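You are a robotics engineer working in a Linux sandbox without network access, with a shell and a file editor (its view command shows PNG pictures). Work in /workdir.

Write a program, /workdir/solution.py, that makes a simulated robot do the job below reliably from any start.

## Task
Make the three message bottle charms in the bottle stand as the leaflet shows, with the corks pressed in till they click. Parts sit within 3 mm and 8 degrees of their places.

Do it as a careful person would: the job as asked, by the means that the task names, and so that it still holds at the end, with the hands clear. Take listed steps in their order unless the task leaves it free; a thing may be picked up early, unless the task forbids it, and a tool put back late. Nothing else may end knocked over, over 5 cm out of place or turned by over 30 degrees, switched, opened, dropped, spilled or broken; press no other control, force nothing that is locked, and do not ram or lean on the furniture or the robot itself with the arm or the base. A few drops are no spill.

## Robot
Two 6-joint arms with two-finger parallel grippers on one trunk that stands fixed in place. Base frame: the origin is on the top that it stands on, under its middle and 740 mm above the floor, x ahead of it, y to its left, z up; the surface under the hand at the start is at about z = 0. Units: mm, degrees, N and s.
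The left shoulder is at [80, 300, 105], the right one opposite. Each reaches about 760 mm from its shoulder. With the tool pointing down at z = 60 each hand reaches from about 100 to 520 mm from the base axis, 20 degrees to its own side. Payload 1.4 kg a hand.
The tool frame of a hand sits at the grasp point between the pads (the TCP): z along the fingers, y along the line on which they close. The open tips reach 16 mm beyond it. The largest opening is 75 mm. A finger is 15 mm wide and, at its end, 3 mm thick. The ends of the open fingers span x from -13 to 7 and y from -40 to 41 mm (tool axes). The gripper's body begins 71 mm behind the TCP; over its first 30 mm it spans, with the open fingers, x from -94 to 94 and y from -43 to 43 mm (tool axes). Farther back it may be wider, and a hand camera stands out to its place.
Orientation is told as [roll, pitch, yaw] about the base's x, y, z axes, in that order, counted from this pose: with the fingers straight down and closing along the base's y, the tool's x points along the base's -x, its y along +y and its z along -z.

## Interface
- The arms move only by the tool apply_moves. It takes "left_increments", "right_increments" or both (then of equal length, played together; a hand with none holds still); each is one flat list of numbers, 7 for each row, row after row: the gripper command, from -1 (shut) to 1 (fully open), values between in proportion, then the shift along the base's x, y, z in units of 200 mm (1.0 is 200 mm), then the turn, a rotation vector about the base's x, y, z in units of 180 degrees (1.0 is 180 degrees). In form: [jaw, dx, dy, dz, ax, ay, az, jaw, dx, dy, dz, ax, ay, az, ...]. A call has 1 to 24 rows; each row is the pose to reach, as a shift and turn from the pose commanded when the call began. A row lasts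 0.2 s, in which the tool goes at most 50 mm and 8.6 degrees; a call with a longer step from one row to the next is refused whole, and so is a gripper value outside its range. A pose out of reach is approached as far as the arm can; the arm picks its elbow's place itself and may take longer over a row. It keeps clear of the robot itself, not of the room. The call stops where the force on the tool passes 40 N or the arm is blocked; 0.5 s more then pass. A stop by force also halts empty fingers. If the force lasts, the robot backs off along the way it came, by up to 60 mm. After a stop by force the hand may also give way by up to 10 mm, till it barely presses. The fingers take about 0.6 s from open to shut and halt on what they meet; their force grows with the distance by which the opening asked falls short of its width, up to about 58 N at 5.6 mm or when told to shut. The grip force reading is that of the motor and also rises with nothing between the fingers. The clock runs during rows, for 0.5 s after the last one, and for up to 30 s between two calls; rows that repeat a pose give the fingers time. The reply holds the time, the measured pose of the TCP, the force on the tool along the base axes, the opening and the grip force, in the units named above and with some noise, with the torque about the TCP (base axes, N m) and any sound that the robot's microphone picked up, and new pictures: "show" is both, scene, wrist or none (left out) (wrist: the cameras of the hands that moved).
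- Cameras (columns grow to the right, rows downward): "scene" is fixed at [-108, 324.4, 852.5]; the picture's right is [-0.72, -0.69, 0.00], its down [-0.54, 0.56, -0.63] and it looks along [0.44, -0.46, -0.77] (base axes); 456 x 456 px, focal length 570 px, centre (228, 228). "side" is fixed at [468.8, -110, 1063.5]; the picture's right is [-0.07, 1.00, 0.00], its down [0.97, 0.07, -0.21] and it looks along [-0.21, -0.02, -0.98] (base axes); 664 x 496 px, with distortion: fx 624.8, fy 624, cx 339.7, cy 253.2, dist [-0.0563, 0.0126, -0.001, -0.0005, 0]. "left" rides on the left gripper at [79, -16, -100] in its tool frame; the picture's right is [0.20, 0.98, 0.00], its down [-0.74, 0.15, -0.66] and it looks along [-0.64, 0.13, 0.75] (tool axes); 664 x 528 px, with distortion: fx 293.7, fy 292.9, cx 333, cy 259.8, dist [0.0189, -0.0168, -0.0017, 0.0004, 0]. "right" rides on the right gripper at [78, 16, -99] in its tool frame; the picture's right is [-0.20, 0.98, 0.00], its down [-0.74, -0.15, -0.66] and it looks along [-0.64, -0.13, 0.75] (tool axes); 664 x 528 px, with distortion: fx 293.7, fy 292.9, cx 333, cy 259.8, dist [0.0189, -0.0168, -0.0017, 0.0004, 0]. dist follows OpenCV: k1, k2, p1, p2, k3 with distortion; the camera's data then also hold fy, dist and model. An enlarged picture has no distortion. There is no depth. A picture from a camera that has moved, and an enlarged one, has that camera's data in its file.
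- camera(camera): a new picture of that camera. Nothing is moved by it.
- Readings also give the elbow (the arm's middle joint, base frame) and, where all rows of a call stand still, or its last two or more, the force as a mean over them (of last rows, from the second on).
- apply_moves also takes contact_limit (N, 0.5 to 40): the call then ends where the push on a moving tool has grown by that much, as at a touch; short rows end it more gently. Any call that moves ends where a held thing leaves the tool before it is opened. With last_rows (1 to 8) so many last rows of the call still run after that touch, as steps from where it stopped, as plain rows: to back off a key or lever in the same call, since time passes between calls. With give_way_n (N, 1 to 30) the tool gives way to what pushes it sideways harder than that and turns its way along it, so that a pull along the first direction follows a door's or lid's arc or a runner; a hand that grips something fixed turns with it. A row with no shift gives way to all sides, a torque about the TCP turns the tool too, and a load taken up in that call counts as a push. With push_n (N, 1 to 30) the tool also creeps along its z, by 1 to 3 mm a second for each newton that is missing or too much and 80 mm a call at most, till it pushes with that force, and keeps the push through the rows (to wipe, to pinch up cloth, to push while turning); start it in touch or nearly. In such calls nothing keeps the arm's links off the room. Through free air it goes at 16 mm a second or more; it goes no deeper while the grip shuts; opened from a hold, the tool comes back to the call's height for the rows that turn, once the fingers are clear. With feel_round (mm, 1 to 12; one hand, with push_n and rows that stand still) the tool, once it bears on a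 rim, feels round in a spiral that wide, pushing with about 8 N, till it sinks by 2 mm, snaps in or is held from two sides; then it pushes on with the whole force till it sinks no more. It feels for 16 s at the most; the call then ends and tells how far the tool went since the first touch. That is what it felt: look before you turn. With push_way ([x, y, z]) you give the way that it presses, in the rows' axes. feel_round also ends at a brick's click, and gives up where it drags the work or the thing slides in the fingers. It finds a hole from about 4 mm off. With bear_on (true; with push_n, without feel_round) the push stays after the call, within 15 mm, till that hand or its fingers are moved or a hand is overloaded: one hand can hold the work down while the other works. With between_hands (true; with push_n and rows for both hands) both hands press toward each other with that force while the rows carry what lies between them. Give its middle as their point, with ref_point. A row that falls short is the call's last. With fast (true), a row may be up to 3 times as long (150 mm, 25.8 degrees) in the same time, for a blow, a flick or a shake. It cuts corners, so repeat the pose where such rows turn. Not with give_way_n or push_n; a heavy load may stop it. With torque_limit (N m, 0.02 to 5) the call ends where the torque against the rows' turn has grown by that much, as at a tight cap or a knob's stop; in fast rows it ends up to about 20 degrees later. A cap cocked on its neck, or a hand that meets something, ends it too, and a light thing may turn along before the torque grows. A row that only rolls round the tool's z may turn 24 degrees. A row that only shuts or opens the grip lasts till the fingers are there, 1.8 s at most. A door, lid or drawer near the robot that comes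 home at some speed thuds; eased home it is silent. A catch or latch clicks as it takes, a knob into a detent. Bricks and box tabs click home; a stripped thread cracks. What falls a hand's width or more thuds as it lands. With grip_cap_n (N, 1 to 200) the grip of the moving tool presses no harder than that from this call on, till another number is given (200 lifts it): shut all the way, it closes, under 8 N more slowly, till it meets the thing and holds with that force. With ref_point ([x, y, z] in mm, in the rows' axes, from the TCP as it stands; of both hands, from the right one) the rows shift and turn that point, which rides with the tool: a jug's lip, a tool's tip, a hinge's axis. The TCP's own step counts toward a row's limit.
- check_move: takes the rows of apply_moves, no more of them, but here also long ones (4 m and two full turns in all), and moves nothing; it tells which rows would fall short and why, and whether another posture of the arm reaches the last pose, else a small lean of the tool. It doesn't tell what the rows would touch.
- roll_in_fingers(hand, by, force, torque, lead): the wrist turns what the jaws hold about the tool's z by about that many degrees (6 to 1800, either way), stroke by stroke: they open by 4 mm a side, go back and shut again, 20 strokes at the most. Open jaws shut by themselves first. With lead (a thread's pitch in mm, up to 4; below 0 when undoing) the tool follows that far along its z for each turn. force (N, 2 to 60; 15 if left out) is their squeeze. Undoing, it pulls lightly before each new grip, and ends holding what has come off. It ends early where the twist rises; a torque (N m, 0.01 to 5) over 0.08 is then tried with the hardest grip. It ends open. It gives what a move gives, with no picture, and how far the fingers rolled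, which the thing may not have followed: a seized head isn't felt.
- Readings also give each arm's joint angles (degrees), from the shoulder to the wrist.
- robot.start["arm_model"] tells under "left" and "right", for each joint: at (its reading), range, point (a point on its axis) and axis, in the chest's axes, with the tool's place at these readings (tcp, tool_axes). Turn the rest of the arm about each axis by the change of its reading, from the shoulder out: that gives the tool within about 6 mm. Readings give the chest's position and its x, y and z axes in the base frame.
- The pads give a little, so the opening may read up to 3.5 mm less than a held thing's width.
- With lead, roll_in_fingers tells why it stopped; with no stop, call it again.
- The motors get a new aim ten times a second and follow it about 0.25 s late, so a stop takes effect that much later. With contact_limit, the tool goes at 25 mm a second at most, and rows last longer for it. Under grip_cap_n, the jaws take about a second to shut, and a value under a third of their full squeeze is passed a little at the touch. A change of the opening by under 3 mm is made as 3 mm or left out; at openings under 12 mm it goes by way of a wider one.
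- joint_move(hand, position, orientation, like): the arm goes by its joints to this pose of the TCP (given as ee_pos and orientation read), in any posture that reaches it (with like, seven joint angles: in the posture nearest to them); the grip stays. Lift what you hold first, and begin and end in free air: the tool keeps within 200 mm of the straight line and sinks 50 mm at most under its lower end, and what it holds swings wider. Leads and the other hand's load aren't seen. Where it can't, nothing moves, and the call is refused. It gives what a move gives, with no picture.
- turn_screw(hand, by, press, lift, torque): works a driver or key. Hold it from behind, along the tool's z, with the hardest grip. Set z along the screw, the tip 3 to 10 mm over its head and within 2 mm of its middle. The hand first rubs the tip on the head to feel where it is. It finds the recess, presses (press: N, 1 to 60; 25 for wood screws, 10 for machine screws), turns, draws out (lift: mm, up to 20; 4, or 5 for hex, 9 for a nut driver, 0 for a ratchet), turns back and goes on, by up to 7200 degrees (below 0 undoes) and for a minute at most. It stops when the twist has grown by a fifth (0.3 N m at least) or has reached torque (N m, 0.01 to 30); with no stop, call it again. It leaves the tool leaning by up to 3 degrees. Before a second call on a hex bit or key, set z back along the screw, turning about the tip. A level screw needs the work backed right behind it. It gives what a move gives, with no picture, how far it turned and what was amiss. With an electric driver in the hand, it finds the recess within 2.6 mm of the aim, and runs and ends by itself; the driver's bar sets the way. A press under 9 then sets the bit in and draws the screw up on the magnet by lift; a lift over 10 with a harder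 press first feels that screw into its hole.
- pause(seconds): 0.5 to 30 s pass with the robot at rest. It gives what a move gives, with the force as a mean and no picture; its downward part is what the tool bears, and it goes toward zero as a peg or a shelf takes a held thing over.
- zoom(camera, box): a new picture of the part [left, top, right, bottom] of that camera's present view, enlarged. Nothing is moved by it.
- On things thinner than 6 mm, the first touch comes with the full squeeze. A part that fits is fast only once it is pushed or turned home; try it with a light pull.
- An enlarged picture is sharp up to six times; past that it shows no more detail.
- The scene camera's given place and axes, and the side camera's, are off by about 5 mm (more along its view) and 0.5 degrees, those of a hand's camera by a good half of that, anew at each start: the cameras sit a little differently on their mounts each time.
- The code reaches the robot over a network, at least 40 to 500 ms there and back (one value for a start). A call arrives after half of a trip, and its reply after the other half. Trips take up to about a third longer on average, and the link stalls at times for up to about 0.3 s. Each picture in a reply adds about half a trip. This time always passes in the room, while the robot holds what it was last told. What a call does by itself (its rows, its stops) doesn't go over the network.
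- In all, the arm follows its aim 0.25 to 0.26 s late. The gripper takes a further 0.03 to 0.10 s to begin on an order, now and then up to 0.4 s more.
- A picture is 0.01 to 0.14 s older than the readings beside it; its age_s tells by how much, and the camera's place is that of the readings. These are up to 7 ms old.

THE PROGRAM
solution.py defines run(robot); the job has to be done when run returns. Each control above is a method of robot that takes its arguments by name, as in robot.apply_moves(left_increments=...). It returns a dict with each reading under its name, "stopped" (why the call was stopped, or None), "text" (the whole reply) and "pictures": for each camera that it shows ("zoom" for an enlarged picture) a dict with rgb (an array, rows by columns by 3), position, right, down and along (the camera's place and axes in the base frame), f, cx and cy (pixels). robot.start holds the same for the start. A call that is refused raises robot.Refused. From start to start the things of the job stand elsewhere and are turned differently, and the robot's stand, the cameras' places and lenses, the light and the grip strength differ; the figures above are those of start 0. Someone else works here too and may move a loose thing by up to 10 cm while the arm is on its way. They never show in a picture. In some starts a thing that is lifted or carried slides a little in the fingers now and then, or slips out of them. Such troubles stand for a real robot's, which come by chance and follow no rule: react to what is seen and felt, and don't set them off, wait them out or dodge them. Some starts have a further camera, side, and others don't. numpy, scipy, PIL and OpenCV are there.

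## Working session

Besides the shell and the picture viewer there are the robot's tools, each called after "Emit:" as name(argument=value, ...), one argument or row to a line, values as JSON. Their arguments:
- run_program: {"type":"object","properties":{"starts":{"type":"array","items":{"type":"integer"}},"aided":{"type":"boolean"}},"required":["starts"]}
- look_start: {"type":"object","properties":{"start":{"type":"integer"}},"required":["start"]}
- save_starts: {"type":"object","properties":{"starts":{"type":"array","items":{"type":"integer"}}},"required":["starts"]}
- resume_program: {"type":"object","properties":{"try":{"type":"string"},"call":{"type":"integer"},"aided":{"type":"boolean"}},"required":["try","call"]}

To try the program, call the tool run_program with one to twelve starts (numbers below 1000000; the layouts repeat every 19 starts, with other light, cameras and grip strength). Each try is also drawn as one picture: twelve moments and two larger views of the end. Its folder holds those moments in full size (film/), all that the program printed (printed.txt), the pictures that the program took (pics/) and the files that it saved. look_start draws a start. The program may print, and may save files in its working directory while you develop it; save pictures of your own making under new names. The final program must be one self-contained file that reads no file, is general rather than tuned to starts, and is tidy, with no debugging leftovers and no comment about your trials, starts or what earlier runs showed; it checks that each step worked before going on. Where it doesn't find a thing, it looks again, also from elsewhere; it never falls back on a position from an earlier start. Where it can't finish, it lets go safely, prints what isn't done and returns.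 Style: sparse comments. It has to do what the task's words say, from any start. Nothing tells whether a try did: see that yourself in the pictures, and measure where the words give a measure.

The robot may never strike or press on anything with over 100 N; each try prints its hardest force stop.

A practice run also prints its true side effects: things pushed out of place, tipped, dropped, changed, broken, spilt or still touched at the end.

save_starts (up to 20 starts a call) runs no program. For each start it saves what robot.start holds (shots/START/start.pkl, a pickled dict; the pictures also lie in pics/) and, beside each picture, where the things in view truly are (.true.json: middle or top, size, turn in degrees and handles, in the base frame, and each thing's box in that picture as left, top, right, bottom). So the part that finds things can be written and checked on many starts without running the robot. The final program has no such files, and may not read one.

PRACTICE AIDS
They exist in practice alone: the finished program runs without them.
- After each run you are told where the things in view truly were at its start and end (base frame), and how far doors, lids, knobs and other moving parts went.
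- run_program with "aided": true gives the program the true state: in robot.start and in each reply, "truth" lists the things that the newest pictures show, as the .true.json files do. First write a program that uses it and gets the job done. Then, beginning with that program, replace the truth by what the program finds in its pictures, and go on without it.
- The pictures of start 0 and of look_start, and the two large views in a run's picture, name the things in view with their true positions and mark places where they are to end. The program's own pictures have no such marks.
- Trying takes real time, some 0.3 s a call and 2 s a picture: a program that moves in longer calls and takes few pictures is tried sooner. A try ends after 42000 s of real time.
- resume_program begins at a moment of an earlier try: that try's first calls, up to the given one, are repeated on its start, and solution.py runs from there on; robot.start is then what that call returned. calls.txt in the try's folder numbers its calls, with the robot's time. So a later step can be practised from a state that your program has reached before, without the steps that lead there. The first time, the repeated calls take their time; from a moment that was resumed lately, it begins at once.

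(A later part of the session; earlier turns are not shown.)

```bash
cd /workdir && ls && ls src runs && wc -l src/*
```

```text
__pycache__
build.sh
fake.py
mont.py
old_geom.py
old_view.py
pics
runs
shots
solution.py
src
start0
t1.py
t10.py
t2.py
t3.py
t4.py
t5.py
t6.py
t7.py
t8.py
t9.py
tab.py
v
runs:
002_start1
003_start0
004_start1
005_start1
005_start8
006_start1
007_start0
007_start9

src:
a_geom.py
b_view.py
c_room.py
d_arm.py
e_cell.py
x_collect.py
x_dev.py
x_exp.py
x_fing.py
  176 src/a_geom.py
   90 src/b_view.py
  295 src/c_room.py
  194 src/d_arm.py
  180 src/e_cell.py
   45 src/x_collect.py
   36 src/x_dev.py
   18 src/x_exp.py
   49 src/x_fing.py
 1083 total
```

```bash
cd /workdir && cat src/a_geom.py src/b_view.py
```

```text
import math

import cv2
import numpy as np
from scipy.spatial.transform import Rotation

EX, EY, EZ = np.eye(3)


class Trouble(Exception):
    """A step did not work out."""


# ---------------------------------------------------------------- geometry

def norm(v):
    return np.linalg.norm(v, axis=-1)


def unit(v):
    v = np.asarray(v, float)
    return v / np.maximum(norm(v), 1e-12)[..., None]


def turn(axis, degrees):
    """Rotation matrices about one axis, for one angle or many."""
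    x, y, z = unit(axis)
    K = np.array([[0, -z, y], [z, 0, -x], [-y, x, 0]])
    a = np.radians(degrees)[..., None, None]
    return np.eye(3) + np.sin(a) * K + (1 - np.cos(a)) * (K @ K)


def rot(degrees):
    return cv2.Rodrigues(np.radians(np.asarray(degrees, float)))[0]


def rotvec(R):
    return Rotation.from_matrix(R).as_rotvec(degrees=True)


def pose(R=None, p=(0, 0, 0)):
    R, p = np.eye(3) if R is None else R, np.asarray(p, float)
    T = np.zeros(np.broadcast_shapes(R.shape[:-2], p.shape[:-1]) + (4, 4))
    T[..., :3, :3], T[..., :3, 3], T[..., 3, 3] = R, p, 1
    return T


def shift(p):
    return pose(None, p)


def nudge(six):
    return pose(rot(six[3:]), six[:3])


def inv(T):
    R = np.swapaxes(T[..., :3, :3], -1, -2)
    return pose(R, -(R @ T[..., :3, 3:])[..., 0])


def move(T, pts):
    pts = np.asarray(pts, float)
    if T.ndim == 2:
        return pts @ T[:3, :3].T + T[:3, 3]
    return pts @ np.swapaxes(T[:, :3, :3], 1, 2) + T[:, None, :3, 3]


def gap(A, B):
    """Distance and angle between two poses."""
    return norm(A[:3, 3] - B[:3, 3]), norm(rotvec(A[:3, :3].T @ B[:3, :3]))


def blend(A, B, t):
    return pose(rot(t * rotvec(B[:3, :3] @ A[:3, :3].T)) @ A[:3, :3], A[:3, 3] + t * (B[:3, 3] - A[:3, 3]))


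def flat(x, y, yaw, z=0.0):
    return pose(turn(EZ, yaw), (x, y, z))


def wrap(a, period=360.0):
    return (a + period / 2) % period - period / 2


def heading(v):
    return np.degrees(np.arctan2(v[..., 1], v[..., 0]))


def bearing(degrees):
    a = np.radians(degrees)
    return np.stack([np.cos(a), np.sin(a), 0 * a], axis=-1)


def angle(a, b):
    return np.degrees(np.arccos(np.clip((unit(a) * unit(b)).sum(-1), -1, 1)))


def grid(*axes):
    return np.stack(np.meshgrid(*axes, indexing="ij"), axis=-1).reshape(-1, len(axes)).astype(float)


def slope(f, x, h=1e-3):
    """Value and Jacobian of f at x."""
    y = f(x)
    return y, np.array([(f(x + d) - y) / h for d in np.eye(len(x)) * h]).T


# ---------------------------------------------------------------- kinematics

# The arm with all joints at zero, from the foot of its first axis.
AXES = np.array([EZ, EY, EY, EY, -EZ, EX])
PIVOTS = np.array([[0, 0, 0], [20, 0, 105], [20, 0, 369], [265, 0, 429], [339, 0, 429], [339, 0, 429.0]])
TOOL = pose(np.array([-EZ, EY, EX]).T, (505.3, 0, 385))
CENTRES = np.array([[0, 0, 60], [20, 0, 237], [150, 0, 420], [330, 0, 460], [360, 0, 429], [440, 0, 425.0]])
MASSES = np.array([0, 1.4, 1.0, 0.45, 0.4, 0.7])
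LOW = np.array([-140, -86, -86, -87, -86, -117.0])
HIGH = np.array([140, 116, 83, 87, 86, 117.0])
DOWN = np.diag([-1.0, 1.0, -1.0])


def links(q):
    q = np.asarray(q, float)
    T, out = np.eye(4), []
    for k, (axis, point) in enumerate(zip(AXES, PIVOTS)):
        R = turn(axis, q[..., k])
        T = T @ pose(R, point - R @ point)
        out.append(T)
    return out


def fk(q):
    return links(q)[-1] @ TOOL


def ik(T):
    """Joint angles for tool poses, limits unchecked; NaN where out of reach."""
    x, z = T[..., :3, 0], T[..., :3, 2]
    w = T[..., :3, 3] - 166.3 * z - 44 * x
    q1 = heading(w)
    out, side = bearing(q1), bearing(q1 + 90)
    q5 = -np.arcsin(np.clip((z * side).sum(-1), -1, 1))
    pitch = np.arctan2(-z[..., 2], (z * out).sum(-1))
    r, h = (w * out).sum(-1) - 74 * np.cos(pitch) - 20, w[..., 2] + 74 * np.sin(pitch) - 105
    upper, fore, d = 264.0, math.hypot(245, 60), np.hypot(r, h)
    d = np.where((d > 110) & (d < upper + fore - 0.5), d, np.nan)
    q2 = np.arctan2(r, h) - np.arccos((upper ** 2 + d ** 2 - fore ** 2) / (2 * upper * d))
    q23 = np.arctan2(upper * np.cos(q2) - h, r - upper * np.sin(q2)) + math.atan2(60, 245)
    under = -np.sin(pitch)[..., None] * out - np.cos(pitch)[..., None] * EZ
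    q6 = np.arctan2((np.cross(under, x) * z).sum(-1), (under * x).sum(-1))
    return np.degrees(np.stack([np.radians(q1), q2, q23 - q2, pitch - q23, q5, q6], axis=-1))


def slack(q):
    """Degrees left to the nearest joint limit."""
    return np.nan_to_num(np.minimum(q - LOW, HIGH - q).min(-1), nan=-99.0)


def loads(q):
    """Torque of the arm's weight on each joint, in N m."""
    frames = links(q)
    moment, mass, out = 0.0, 0.0, []
    for T, axis, point, centre, m in reversed(list(zip(frames, AXES, PIVOTS, CENTRES, MASSES))):
        moment, mass = moment + m * (T[..., :3, :3] @ centre + T[..., :3, 3]), mass + m
        lever = moment - mass * (T[..., :3, :3] @ point + T[..., :3, 3])
        out.append((np.cross(lever, -9.81e-3 * EZ) * (T[..., :3, :3] @ axis)).sum(-1))
    return np.stack(out[::-1], axis=-1)


def read_pose(reply, hand):
    R = Rotation.from_euler("xyz", reply[hand + "_orientation"], degrees=True).as_matrix()
    return pose(R @ DOWN, reply[hand + "_ee_pos"])


def tool_frame(yaw, lean=0.0, side=0.0):
    """Tool axes; a positive lean lowers the camera's side of the hand."""
    return turn(EZ, yaw) @ turn(EX, side) @ turn(EY, np.negative(lean)) @ DOWN


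# ---------------------------------------------------------------- pictures

class View:
    """An undistorted picture with its pinhole model and its pose T in the room."""

    def __init__(self, pic):
        rgb = np.ascontiguousarray(pic["rgb"])
        self.f = float(pic["f"])
        self.c = np.array([pic["cx"], pic["cy"]]) - 0.5
        self.size = np.array(rgb.shape[1::-1])
        if pic.get("dist") is not None:
            K = np.array([[self.f, 0, self.c[0]], [0, pic.get("fy", self.f), self.c[1]], [0, 0, 1]])
            even = K.copy()
            even[1, 1] = self.f
            maps = cv2.initUndistortRectifyMap(K, np.asarray(pic["dist"], float), None, even, rgb.shape[1::-1], cv2.CV_32FC1)
            rgb = cv2.remap(rgb, *maps, cv2.INTER_CUBIC, borderMode=cv2.BORDER_REPLICATE)
        self.rgb = cv2.GaussianBlur(rgb.astype(np.float32), (0, 0), 0.7)
        axes = np.array([pic["right"], pic["down"], pic["along"]], float).T
        self.told = self.T = pose(Rotation.from_matrix(axes).as_matrix(), pic["position"])
        self.free = np.ones(rgb.shape[:2], np.uint8)

    @property
    def eye(self):
        return self.T[:3, 3]

    def pixels(self, pts, T=None):
        X = move(inv(self.T if T is None else T), pts)
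        return np.clip(X[..., :2] / np.maximum(X[..., 2:], 1e-3) * self.f + self.c, -2e4, 2e4)

    def rays(self, uv):
        d = (np.asarray(uv, float) - self.c) / self.f
        return unit(np.concatenate([d, np.ones_like(d[..., :1])], axis=-1) @ self.T[:3, :3].T)

    def on_plane(self, uv, z):
        d = self.rays(uv)
        return self.eye + d * ((z - self.eye[2]) / np.minimum(d[..., 2:], -1e-3))

    def sees(self, uv, margin=2):
        inside = ((uv >= margin) & (uv <= self.size - 1 - margin)).all(axis=-1)
        ij = np.clip(np.round(uv), 0, self.size - 1).astype(int)
        return inside & (self.free[ij[..., 1], ij[..., 0]] > 0)

    def hide(self, pts, grow=0.0):
        """Marks the outline of a convex solid as hidden, grown by some mm."""
        X = move(inv(self.T), pts)
        X = X[X[:, 2] > 8]
        if len(X) > 2:
            uv = X[:, :2] / X[:, 2:] * self.f + self.c
            uv = (uv[:, None] + bearing(np.arange(0, 360, 45))[:, :2] * (grow * self.f / X[:, 2])[:, None, None])
            cv2.fillConvexPoly(self.free, cv2.convexHull(np.round(uv).astype(np.int32).reshape(-1, 2)), 0)

    def from_above(self, low, high, step, z):
        """The picture laid on a level plane: colours, where they count, and the places."""
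        xs, ys = np.meshgrid(np.arange(low[0], high[0], step), np.arange(low[1], high[1], step))
        pts = np.dstack([xs, ys, np.full(xs.shape, float(z))])
        uv = self.pixels(pts)
        blur = 0.4 * step * self.f / (self.eye[2] - z)
        image = cv2.GaussianBlur(self.rgb, (0, 0), blur) if blur > 0.8 else self.rgb
        return sample(image, uv), self.sees(uv) & (unit(pts - self.eye)[..., 2] < -0.4), pts


def sample(image, uv):
    uv = np.asarray(uv, np.float32)
    table = uv.reshape(-1, uv.shape[-2], 2)
    out = [cv2.remap(image, part[..., 0], part[..., 1], cv2.INTER_LINEAR, borderMode=cv2.BORDER_REPLICATE)
           for part in np.array_split(table, len(table) // 30000 + 1)]
    return np.concatenate(out).reshape(uv.shape[:-1] + image.shape[2:])


def blueness(rgb):
    return np.log((rgb[..., 2] + 8) / (rgb[..., 0] + 8))


def peak(rows, steps):
    """Place and height of each row's maximum, to a fraction of a step."""
    k = rows.argmax(1)
    inner = (k > 0) & (k < rows.shape[1] - 1)
    k = np.clip(k, 1, rows.shape[1] - 2)
    a, b, c = (rows[np.arange(len(k)), k + d] for d in (-1, 0, 1))
    fraction = np.clip(0.5 * (a - c) / np.minimum(a - 2 * b + c, -1e-6), -1, 1)
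    return steps[k] + fraction * (steps[1] - steps[0]), b * inner


def image_normals(view, pts, along, out, T=None):
    uv = view.pixels(pts, T)
    t = view.pixels(pts + 0.2 * along, T) - uv
    n = unit(np.stack([-t[:, 1], t[:, 0]], axis=1))
    return uv, n * np.where(((view.pixels(pts + 0.2 * out, T) - uv) * n).sum(1) < 0, -1, 1)[:, None]
```

```bash
cd /workdir && cat src/c_room.py
```

```text
# ---------------------------------------------------------------- boards and stand

# In their own frames x runs along the rows of holes. A rack is (y, half length, half width, top, holes, radius).
BOARD, FELT, FELT_Z = (120, 130, 8), (115, 125), 8.45
STAND_TOP, STAND_FLOOR, HOLES = 22.0, 10.0, (-56, 0, 56)
RACKS = {
    "bottle board": [(60, 84, 25, 20, HOLES, 10.9), (-50, 84, 25, 18, HOLES, 8.0)],
    "scroll board": [(60, 100, 20, 18, (-75, -25, 25, 75), 6.9)],
    "stand": [(0, 84, 25, STAND_TOP, HOLES, 10.5)],
}
BRIGHTER, LESS_BLUE = np.array([1.0, 0, 0]), np.array([1.0, 0, -1])


def fixture_edges(name, eye):
    """Points on a fixture's edges, their directions, outward normals and the outward change of colour."""
    rows = []

    def box(y, a, b, z, change, wanted=lambda n, facing: True):
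        for n, half, length in ((EX, a, b), (-EX, a, b), (EY, b, a), (-EY, b, a)):
            middle, along = n * half + (0, y, z), np.cross(EZ, n)
            if wanted(n, unit(eye - middle) @ n):
                t = np.arange(2.5 - length, length - 2, 4.0)[:, None]
                rows.append((middle + t * along, along, n, change))

    for y, a, b, top, holes, radius in RACKS[name]:
        box(y, a - 0.15, b - 0.12, top, -BRIGHTER)
        n = bearing(np.arange(0, 360, 22.5))
        rows += [(n * radius + (x, y, top), np.cross(EZ, n), n, BRIGHTER) for x in holes]
    if name == "stand":
        box(0, 84, 25, 6, -BRIGHTER, lambda n, facing: facing > 0.25)
        box(0, 84, 30, 6, BRIGHTER, lambda n, facing: n[1] and -0.15 < facing < 0)
    else:
        box(0, *FELT, FELT_Z, LESS_BLUE)
    return [np.concatenate([np.broadcast_to(row[k], row[0].shape) for row in rows]) for k in range(4)]


def fixture_boxes(name):
    """Solid boxes standing on the table, as (y, half length, half width, top)."""
    return [rack[:4] for rack in RACKS[name]] + [(0, 84, 30, 6) if name == "stand" else (0, *BOARD)]


def match_edges(view, name, place, reach, T):
    """Pairs the fixture's edges with steps of colour up to reach pixels away."""
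    own, along, out, change = fixture_edges(name, move(inv(place), T[:3, 3]))
    pts = move(place, own)
    uv, n = image_normals(view, pts, along @ place[:3, :3].T, out @ place[:3, :3].T, T)
    steps = np.arange(-reach - 1.5, reach + 1.6, 0.5)
    line = uv[:, None] + n[:, None] * steps[:, None]
    colour = (sample(view.rgb, line) * change[:, None]).sum(-1)
    rise = (colour[:, 4:] - colour[:, :-4]) * view.sees(line[:, 2:-2])
    offset, height = peak(rise * (1 - 0.3 * (steps[2:-2] / (reach + 1)) ** 2), steps[2:-2])
    shown = view.sees(uv) & (norm(pts - T[:3, 3]) < 520) & (unit(pts - T[:3, 3])[:, 2] < -0.25)
    found = shown & (height > 0.045 * sample(view.rgb[..., 0], uv).clip(70))
    return own[found], n[found], (uv + n * offset[:, None])[found], int(shown.sum())


def felt_score(view, name, place, cameras):
    """For each camera pose, how well the outline of a board's felt agrees with the picture."""
    own, _, out, change = fixture_edges(name, EZ * 500)
    keep = change[:, 2] != 0
    inner, outer = (view.pixels(move(place, own[keep] + s * out[keep]), np.array(cameras)) for s in (-3, 3))
    step = blueness(sample(view.rgb, inner)) - blueness(sample(view.rgb, outer))
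    return (np.clip(step, -0.1, 0.4) * view.sees(inner) * view.sees(outer)).sum(1)


def best_places(layers, kernels, pts, yaws, count):
    """Slides turned kernels over pictures from above; gives the best (x, y, yaw)."""
    found = []
    for yaw in yaws:
        score = sum(cv2.filter2D(layer.astype(np.float32), -1, kernel.astype(np.float32), borderType=cv2.BORDER_CONSTANT)
                    for layer, kernel in zip(layers, kernels(yaw)))
        at = np.unravel_index(score.argmax(), score.shape)
        found.append((score[at], np.array([*pts[at][:2], yaw])))
    found.sort(key=lambda item: -item[0])
    kept = []
    for _, p in found:
        if all(norm(p[:2] - k[:2]) > 30 or abs(wrap(p[2] - k[2])) > 20 for k in kept):
            kept.append(p)
    return kept[:count]


def guess_places(view, name, taken):
    """Rough places of a fixture in one picture, outside the fixtures in taken."""
    stand = name == "stand"
    step, half = (2.0, 96) if stand else (5.0, 200)
    rgb, valid, pts = view.from_above((80, -850), (700, 420), step, STAND_TOP if stand else FELT_Z)
    for other, place in taken.items():
        if other != "stand":
            valid &= (np.abs(move(inv(place), pts)[..., :2]) > BOARD[:2]).any(-1)
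    if valid.sum() * step ** 2 < 20000:
        return []
    span = np.arange(-half, half + 1, step)
    around = np.dstack([*np.meshgrid(span, span), np.zeros((len(span),) * 2)])
    if stand:
        light = np.log(rgb[..., 0] + 8)
        gx, gy = cv2.Sobel(light, -1, 1, 0), cv2.Sobel(light, -1, 0, 1)
        weight = cv2.erode(valid.astype(np.uint8), np.ones((5, 5))) / (np.hypot(gx, gy) + 0.5)

        def holes(yaw):
            d = around[:, :, None] - np.outer(HOLES, bearing(yaw))
            ring = (unit(d) * np.exp(-0.5 * ((norm(d) - 10.5) / 1.8) ** 2)[..., None]).sum(2)
            return ring[..., 0], ring[..., 1]

        return best_places((gx * weight, gy * weight), holes, pts, np.arange(-180, 0, 2.0), 4)
    blue = blueness(rgb)
    felt = np.clip((blue - np.percentile(blue[valid], 25) - 0.4) / 0.25, -1, 1) * valid

    def pattern(yaw):
        x, y, _ = np.moveaxis(around @ turn(EZ, yaw), -1, 0)
        margin = np.maximum(np.abs(x) - FELT[0], np.abs(y) - FELT[1])
        kernel = np.where(margin < 0, 1.0, -1.5 * (margin < 25))
        for middle, a, b, *_ in RACKS[name]:
            kernel[(np.abs(x) < a) & (np.abs(y - middle) < b)] = -2.0
        return (kernel,)

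    return best_places((felt,), pattern, pts, np.arange(-180, 180, 5.0), 3)


def find_leaflet(views, places):
    """The middle and direction of the leaflet's lower edge, with y pointing behind it."""
    votes = 0.0
    for view in views:
        rgb, valid, pts = view.from_above((250, -750), (800, 350), 4.0, 0.0)
        for name, place in places.items():
            valid &= (np.abs(move(inv(place), pts)[..., :2]) > np.add(fixture_boxes(name)[-1][1:3], 6)).any(-1)
        if valid.sum() > 500:
            near = view.from_above((100, -650), (400, 150), 8.0, 0.0)
            wood = np.percentile(blueness(near[0])[near[1]], 30) if near[1].sum() > 100 else -0.55
            votes = votes + np.clip((blueness(rgb) - wood - 0.28) / 0.1, -1, 1) * valid
    span = np.arange(-260, 261, 4.0)
    around = np.dstack([*np.meshgrid(span, span), np.zeros((len(span),) * 2)])

    def edge(yaw):
        x, y, _ = np.moveaxis(around @ turn(EZ, yaw), -1, 0)
        sheet = np.clip(np.minimum(210 - np.abs(x), y) / 4, -1, 1)
        return (sheet * (np.abs(y) < 22) * (np.abs(x) < 255),)

    return flat(*best_places((np.clip(votes, -2, 2),), edge, pts, np.arange(-130, -49, 1.0), 1)[0])


# What sets a true tool pose off from the read one: (name, expected value, spread).
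ARM_ERRORS = [
    ("offset", [0] * 6, [0.7, 1.0, 1.0, 2.5, 2.0, 2.0]),
    ("sag", [0, 0.045, 0.05, 0.25, 0.42, 0], [0, 0.02, 0.04, 0.1, 0.15, 0]),
    ("play", [-0.08, 0, 0, 0.15, 0.09, 0.11], [0.025, 0, 0, 0.06, 0.04, 0.05]),
    ("foot", [3, 0, -1, 0, -0.8, 0], [9, 6, 5, 0.4, 0.7, 0]),
    ("mount", [0] * 6, [2.2, 2.2, 2.2, 0.35, 0.35, 0.35]),
    ("drift", [0] * 6, [0.3, 0.3, 0.3, 0.06, 0.06, 0.06]),
]
ERROR = {name: slice(6 * k, 6 * k + 6) for k, (name, _, _) in enumerate(ARM_ERRORS)}
ERROR_MEAN, ERROR_SPREAD = (np.concatenate([row[k] for row in ARM_ERRORS]).astype(float) for k in (1, 2))


def joint_error(errors, torque, lash):
    bearing_on = np.tanh(torque / 0.05)
    bearing_on[..., 0] = lash
    return errors[ERROR["offset"]] + errors[ERROR["sag"]] * torque + errors[ERROR["play"]] * bearing_on


class Estimate:
    """One Kalman filter over both arms' errors and the places of the fixtures."""

    def __init__(self):
        n = len(ERROR_MEAN)
        self.index = {"left": np.arange(n), "right": np.arange(n, 2 * n)}
        self.index.update({name: 2 * n + 3 * k + np.arange(3) for k, name in enumerate(RACKS)})
        self.x = np.concatenate([ERROR_MEAN, ERROR_MEAN, np.zeros(3 * len(RACKS))])
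        self.P = np.diag(np.concatenate([ERROR_SPREAD, ERROR_SPREAD, np.ones(3 * len(RACKS))]) ** 2)
        self.known = set()

    def __getitem__(self, name):
        return self.x[self.index[name]]

    def place(self, name):
        return flat(*self[name])

    def places(self):
        return {name: self.place(name) for name in RACKS if name in self.known}

    def loosen(self, name, mm, degrees):
        k = self.index[name]
        self.P[k, k] += np.square([mm, mm, degrees])

    def age(self, hand, travel):
        """The part of an arm's error that the model misses fades as the joints move."""
        k, keep = self.index[hand][ERROR["drift"]], math.exp(-0.02 - travel / 40)
        self.x[k] *= keep
        self.P[k] *= keep
        self.P[:, k] *= keep
        self.P[k, k] += (1 - keep ** 2) * ERROR_SPREAD[ERROR["drift"]] ** 2

    def sensitivity(self, hand, camera, x):
        """The camera's pose, and how it shifts and turns with each of the arm's errors."""
        T = camera(x[self.index[hand]])
        back = inv(T)

        def change(errors):
            D = back @ camera(errors)
            return np.r_[D[:3, 3], rotvec(D[:3, :3])]

        return T, slope(change, x[self.index[hand]])[1]

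    def rows(self, view, hand, name, x, T, A, own):
        """Pixels of a fixture's points, and their Jacobian over the whole state."""
        at = x[self.index[name]]
        uv, J = slope(lambda d: view.pixels(move(flat(*(at + d[6:])), own), T @ nudge(d[:6])).ravel(), np.zeros(9))
        rows = np.zeros((len(uv), len(x)))
        rows[:, self.index[hand]], rows[:, self.index[name]] = J[:, :6] @ A, J[:, 6:]
        return uv.reshape(-1, 2), rows.reshape(len(own), 2, -1)

    def doubt(self, view, hand, camera, names):
        """Largest spread, in pixels, of where the fixtures are expected."""
        T, A = self.sensitivity(hand, camera, self.x)
        spread = [0.0]
        for name in names:
            own = grid([-80, 0, 80], [0] if name == "stand" else [-100, 0, 100], [15])
            uv, rows = self.rows(view, hand, name, self.x, T, A, own)
            spread += [math.sqrt(np.trace(r @ self.P @ r.T)) for r in rows[view.sees(uv)]]
        return max(spread)

    def fit(self, view, hand, camera, names, prior, P, reach, x):
        """Fits fixtures' edges from x on; gives the state, its covariance and each one's (edges matched, in view)."""
        tally = {}
        for reach in [r for r in (14, 10, 7, 4.5, 3) if r <= reach] + [2, 2]:
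            T, A = self.sensitivity(hand, camera, x)
            H, g = np.zeros_like(P), np.zeros_like(x)
            scale = reach / 3.5 if reach > 2 else 0.45
            for name in names:
                own, n, seen, shown = match_edges(view, name, flat(*x[self.index[name]]), reach, T)
                tally[name] = (0, shown)
                if len(own) >= 8:
                    uv, rows = self.rows(view, hand, name, x, T, A, own)
                    r, rows = ((uv - seen) * n).sum(1), np.einsum("ij,ijk->ik", n, rows)
                    tally[name] = (int((np.abs(r) < 0.8).sum()), shown)
                    w = 1 / (1 + (r / scale) ** 2) / (2 * scale) ** 2
                    H += rows.T @ (rows * w[:, None])
                    g += rows.T @ (w * (rows @ (x - prior) - r))
            after = np.linalg.solve(np.eye(len(x)) + P @ H, P)
            x = prior + after @ g
        return x, (after + after.T) / 2, tally

    def aimed(self, view, hand, camera, names):
        """The state with the camera's direction searched coarsely, for an arm that is little known yet."""
        arm = self.index[hand]
        T, A = self.sensitivity(hand, camera, self.x)
        turns = grid(np.arange(-7, 7.1, 1.0), np.arange(-7, 7.1, 1.0), np.arange(-4, 4.1, 2.0))
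        scores = sum(felt_score(view, name, self.place(name), [T @ pose(rot(t)) for t in turns]) for name in names)
        C = self.P[:, arm] @ A.T
        want = np.r_[0, 0, 0, turns[np.argmax(scores)]]
        return self.x + C @ np.linalg.solve(A @ C[arm] + np.diag([1, 1, 1, 0.01, 0.01, 0.01]), want)

    def update(self, view, hand, camera):
        """Takes in a wide picture; gives the fixtures that matched and those that are not where they were."""
        names, lost, share = list(self.places()), [], {}
        while names:
            doubt = self.doubt(view, hand, camera, names)
            boards = [name for name in names if name != "stand"]
            start = self.aimed(view, hand, camera, boards) if doubt > 7 and boards else self.x
            x, P, tally = self.fit(view, hand, camera, names, self.x, self.P, 3 + 3 * doubt, start)
            share = {name: good / shown for name, (good, shown) in tally.items() if shown > 70}
            worst = min(share, key=share.get, default=None)
            if worst is None or share[worst] > 0.3:
                if share:
                    self.x, self.P = x, P
                break
            names.remove(worst)
            del share[worst]
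            lost.append(worst)
        view.T = camera(self[hand])
        return list(share), lost

    def find(self, view, hand, camera, name):
        """Looks for a fixture anywhere in a wide picture."""
        taken = {other: place for other, place in self.places().items() if other != name}
        k, best = self.index[name], (0.0, None, None)
        for guess in guess_places(view, name, taken):
            prior, P = self.x.copy(), self.P.copy()
            prior[k], P[k], P[:, k] = guess, 0, 0
            P[k, k] = np.square([30, 30, 10])
            x = prior
            for _ in range(2):
                x, after, tally = self.fit(view, hand, camera, [name], prior, P, 4.5 if name == "stand" else 14, x)
            good, shown = tally[name]
            holes = move(flat(*x[k]), grid([-75, -56, 0, 56, 75], [0], [STAND_TOP]))
            whole = view.sees(view.pixels(holes)).all() if name == "stand" else shown > 220
            if whole and good / max(shown, 1) > best[0]:
                best = (good / shown, x, after)
        if best[0] < (0.4 if name == "stand" else 0.6):
            return False
        _, self.x, self.P = best
        self.known.add(name)
        view.T = camera(self[hand])
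        return True
```

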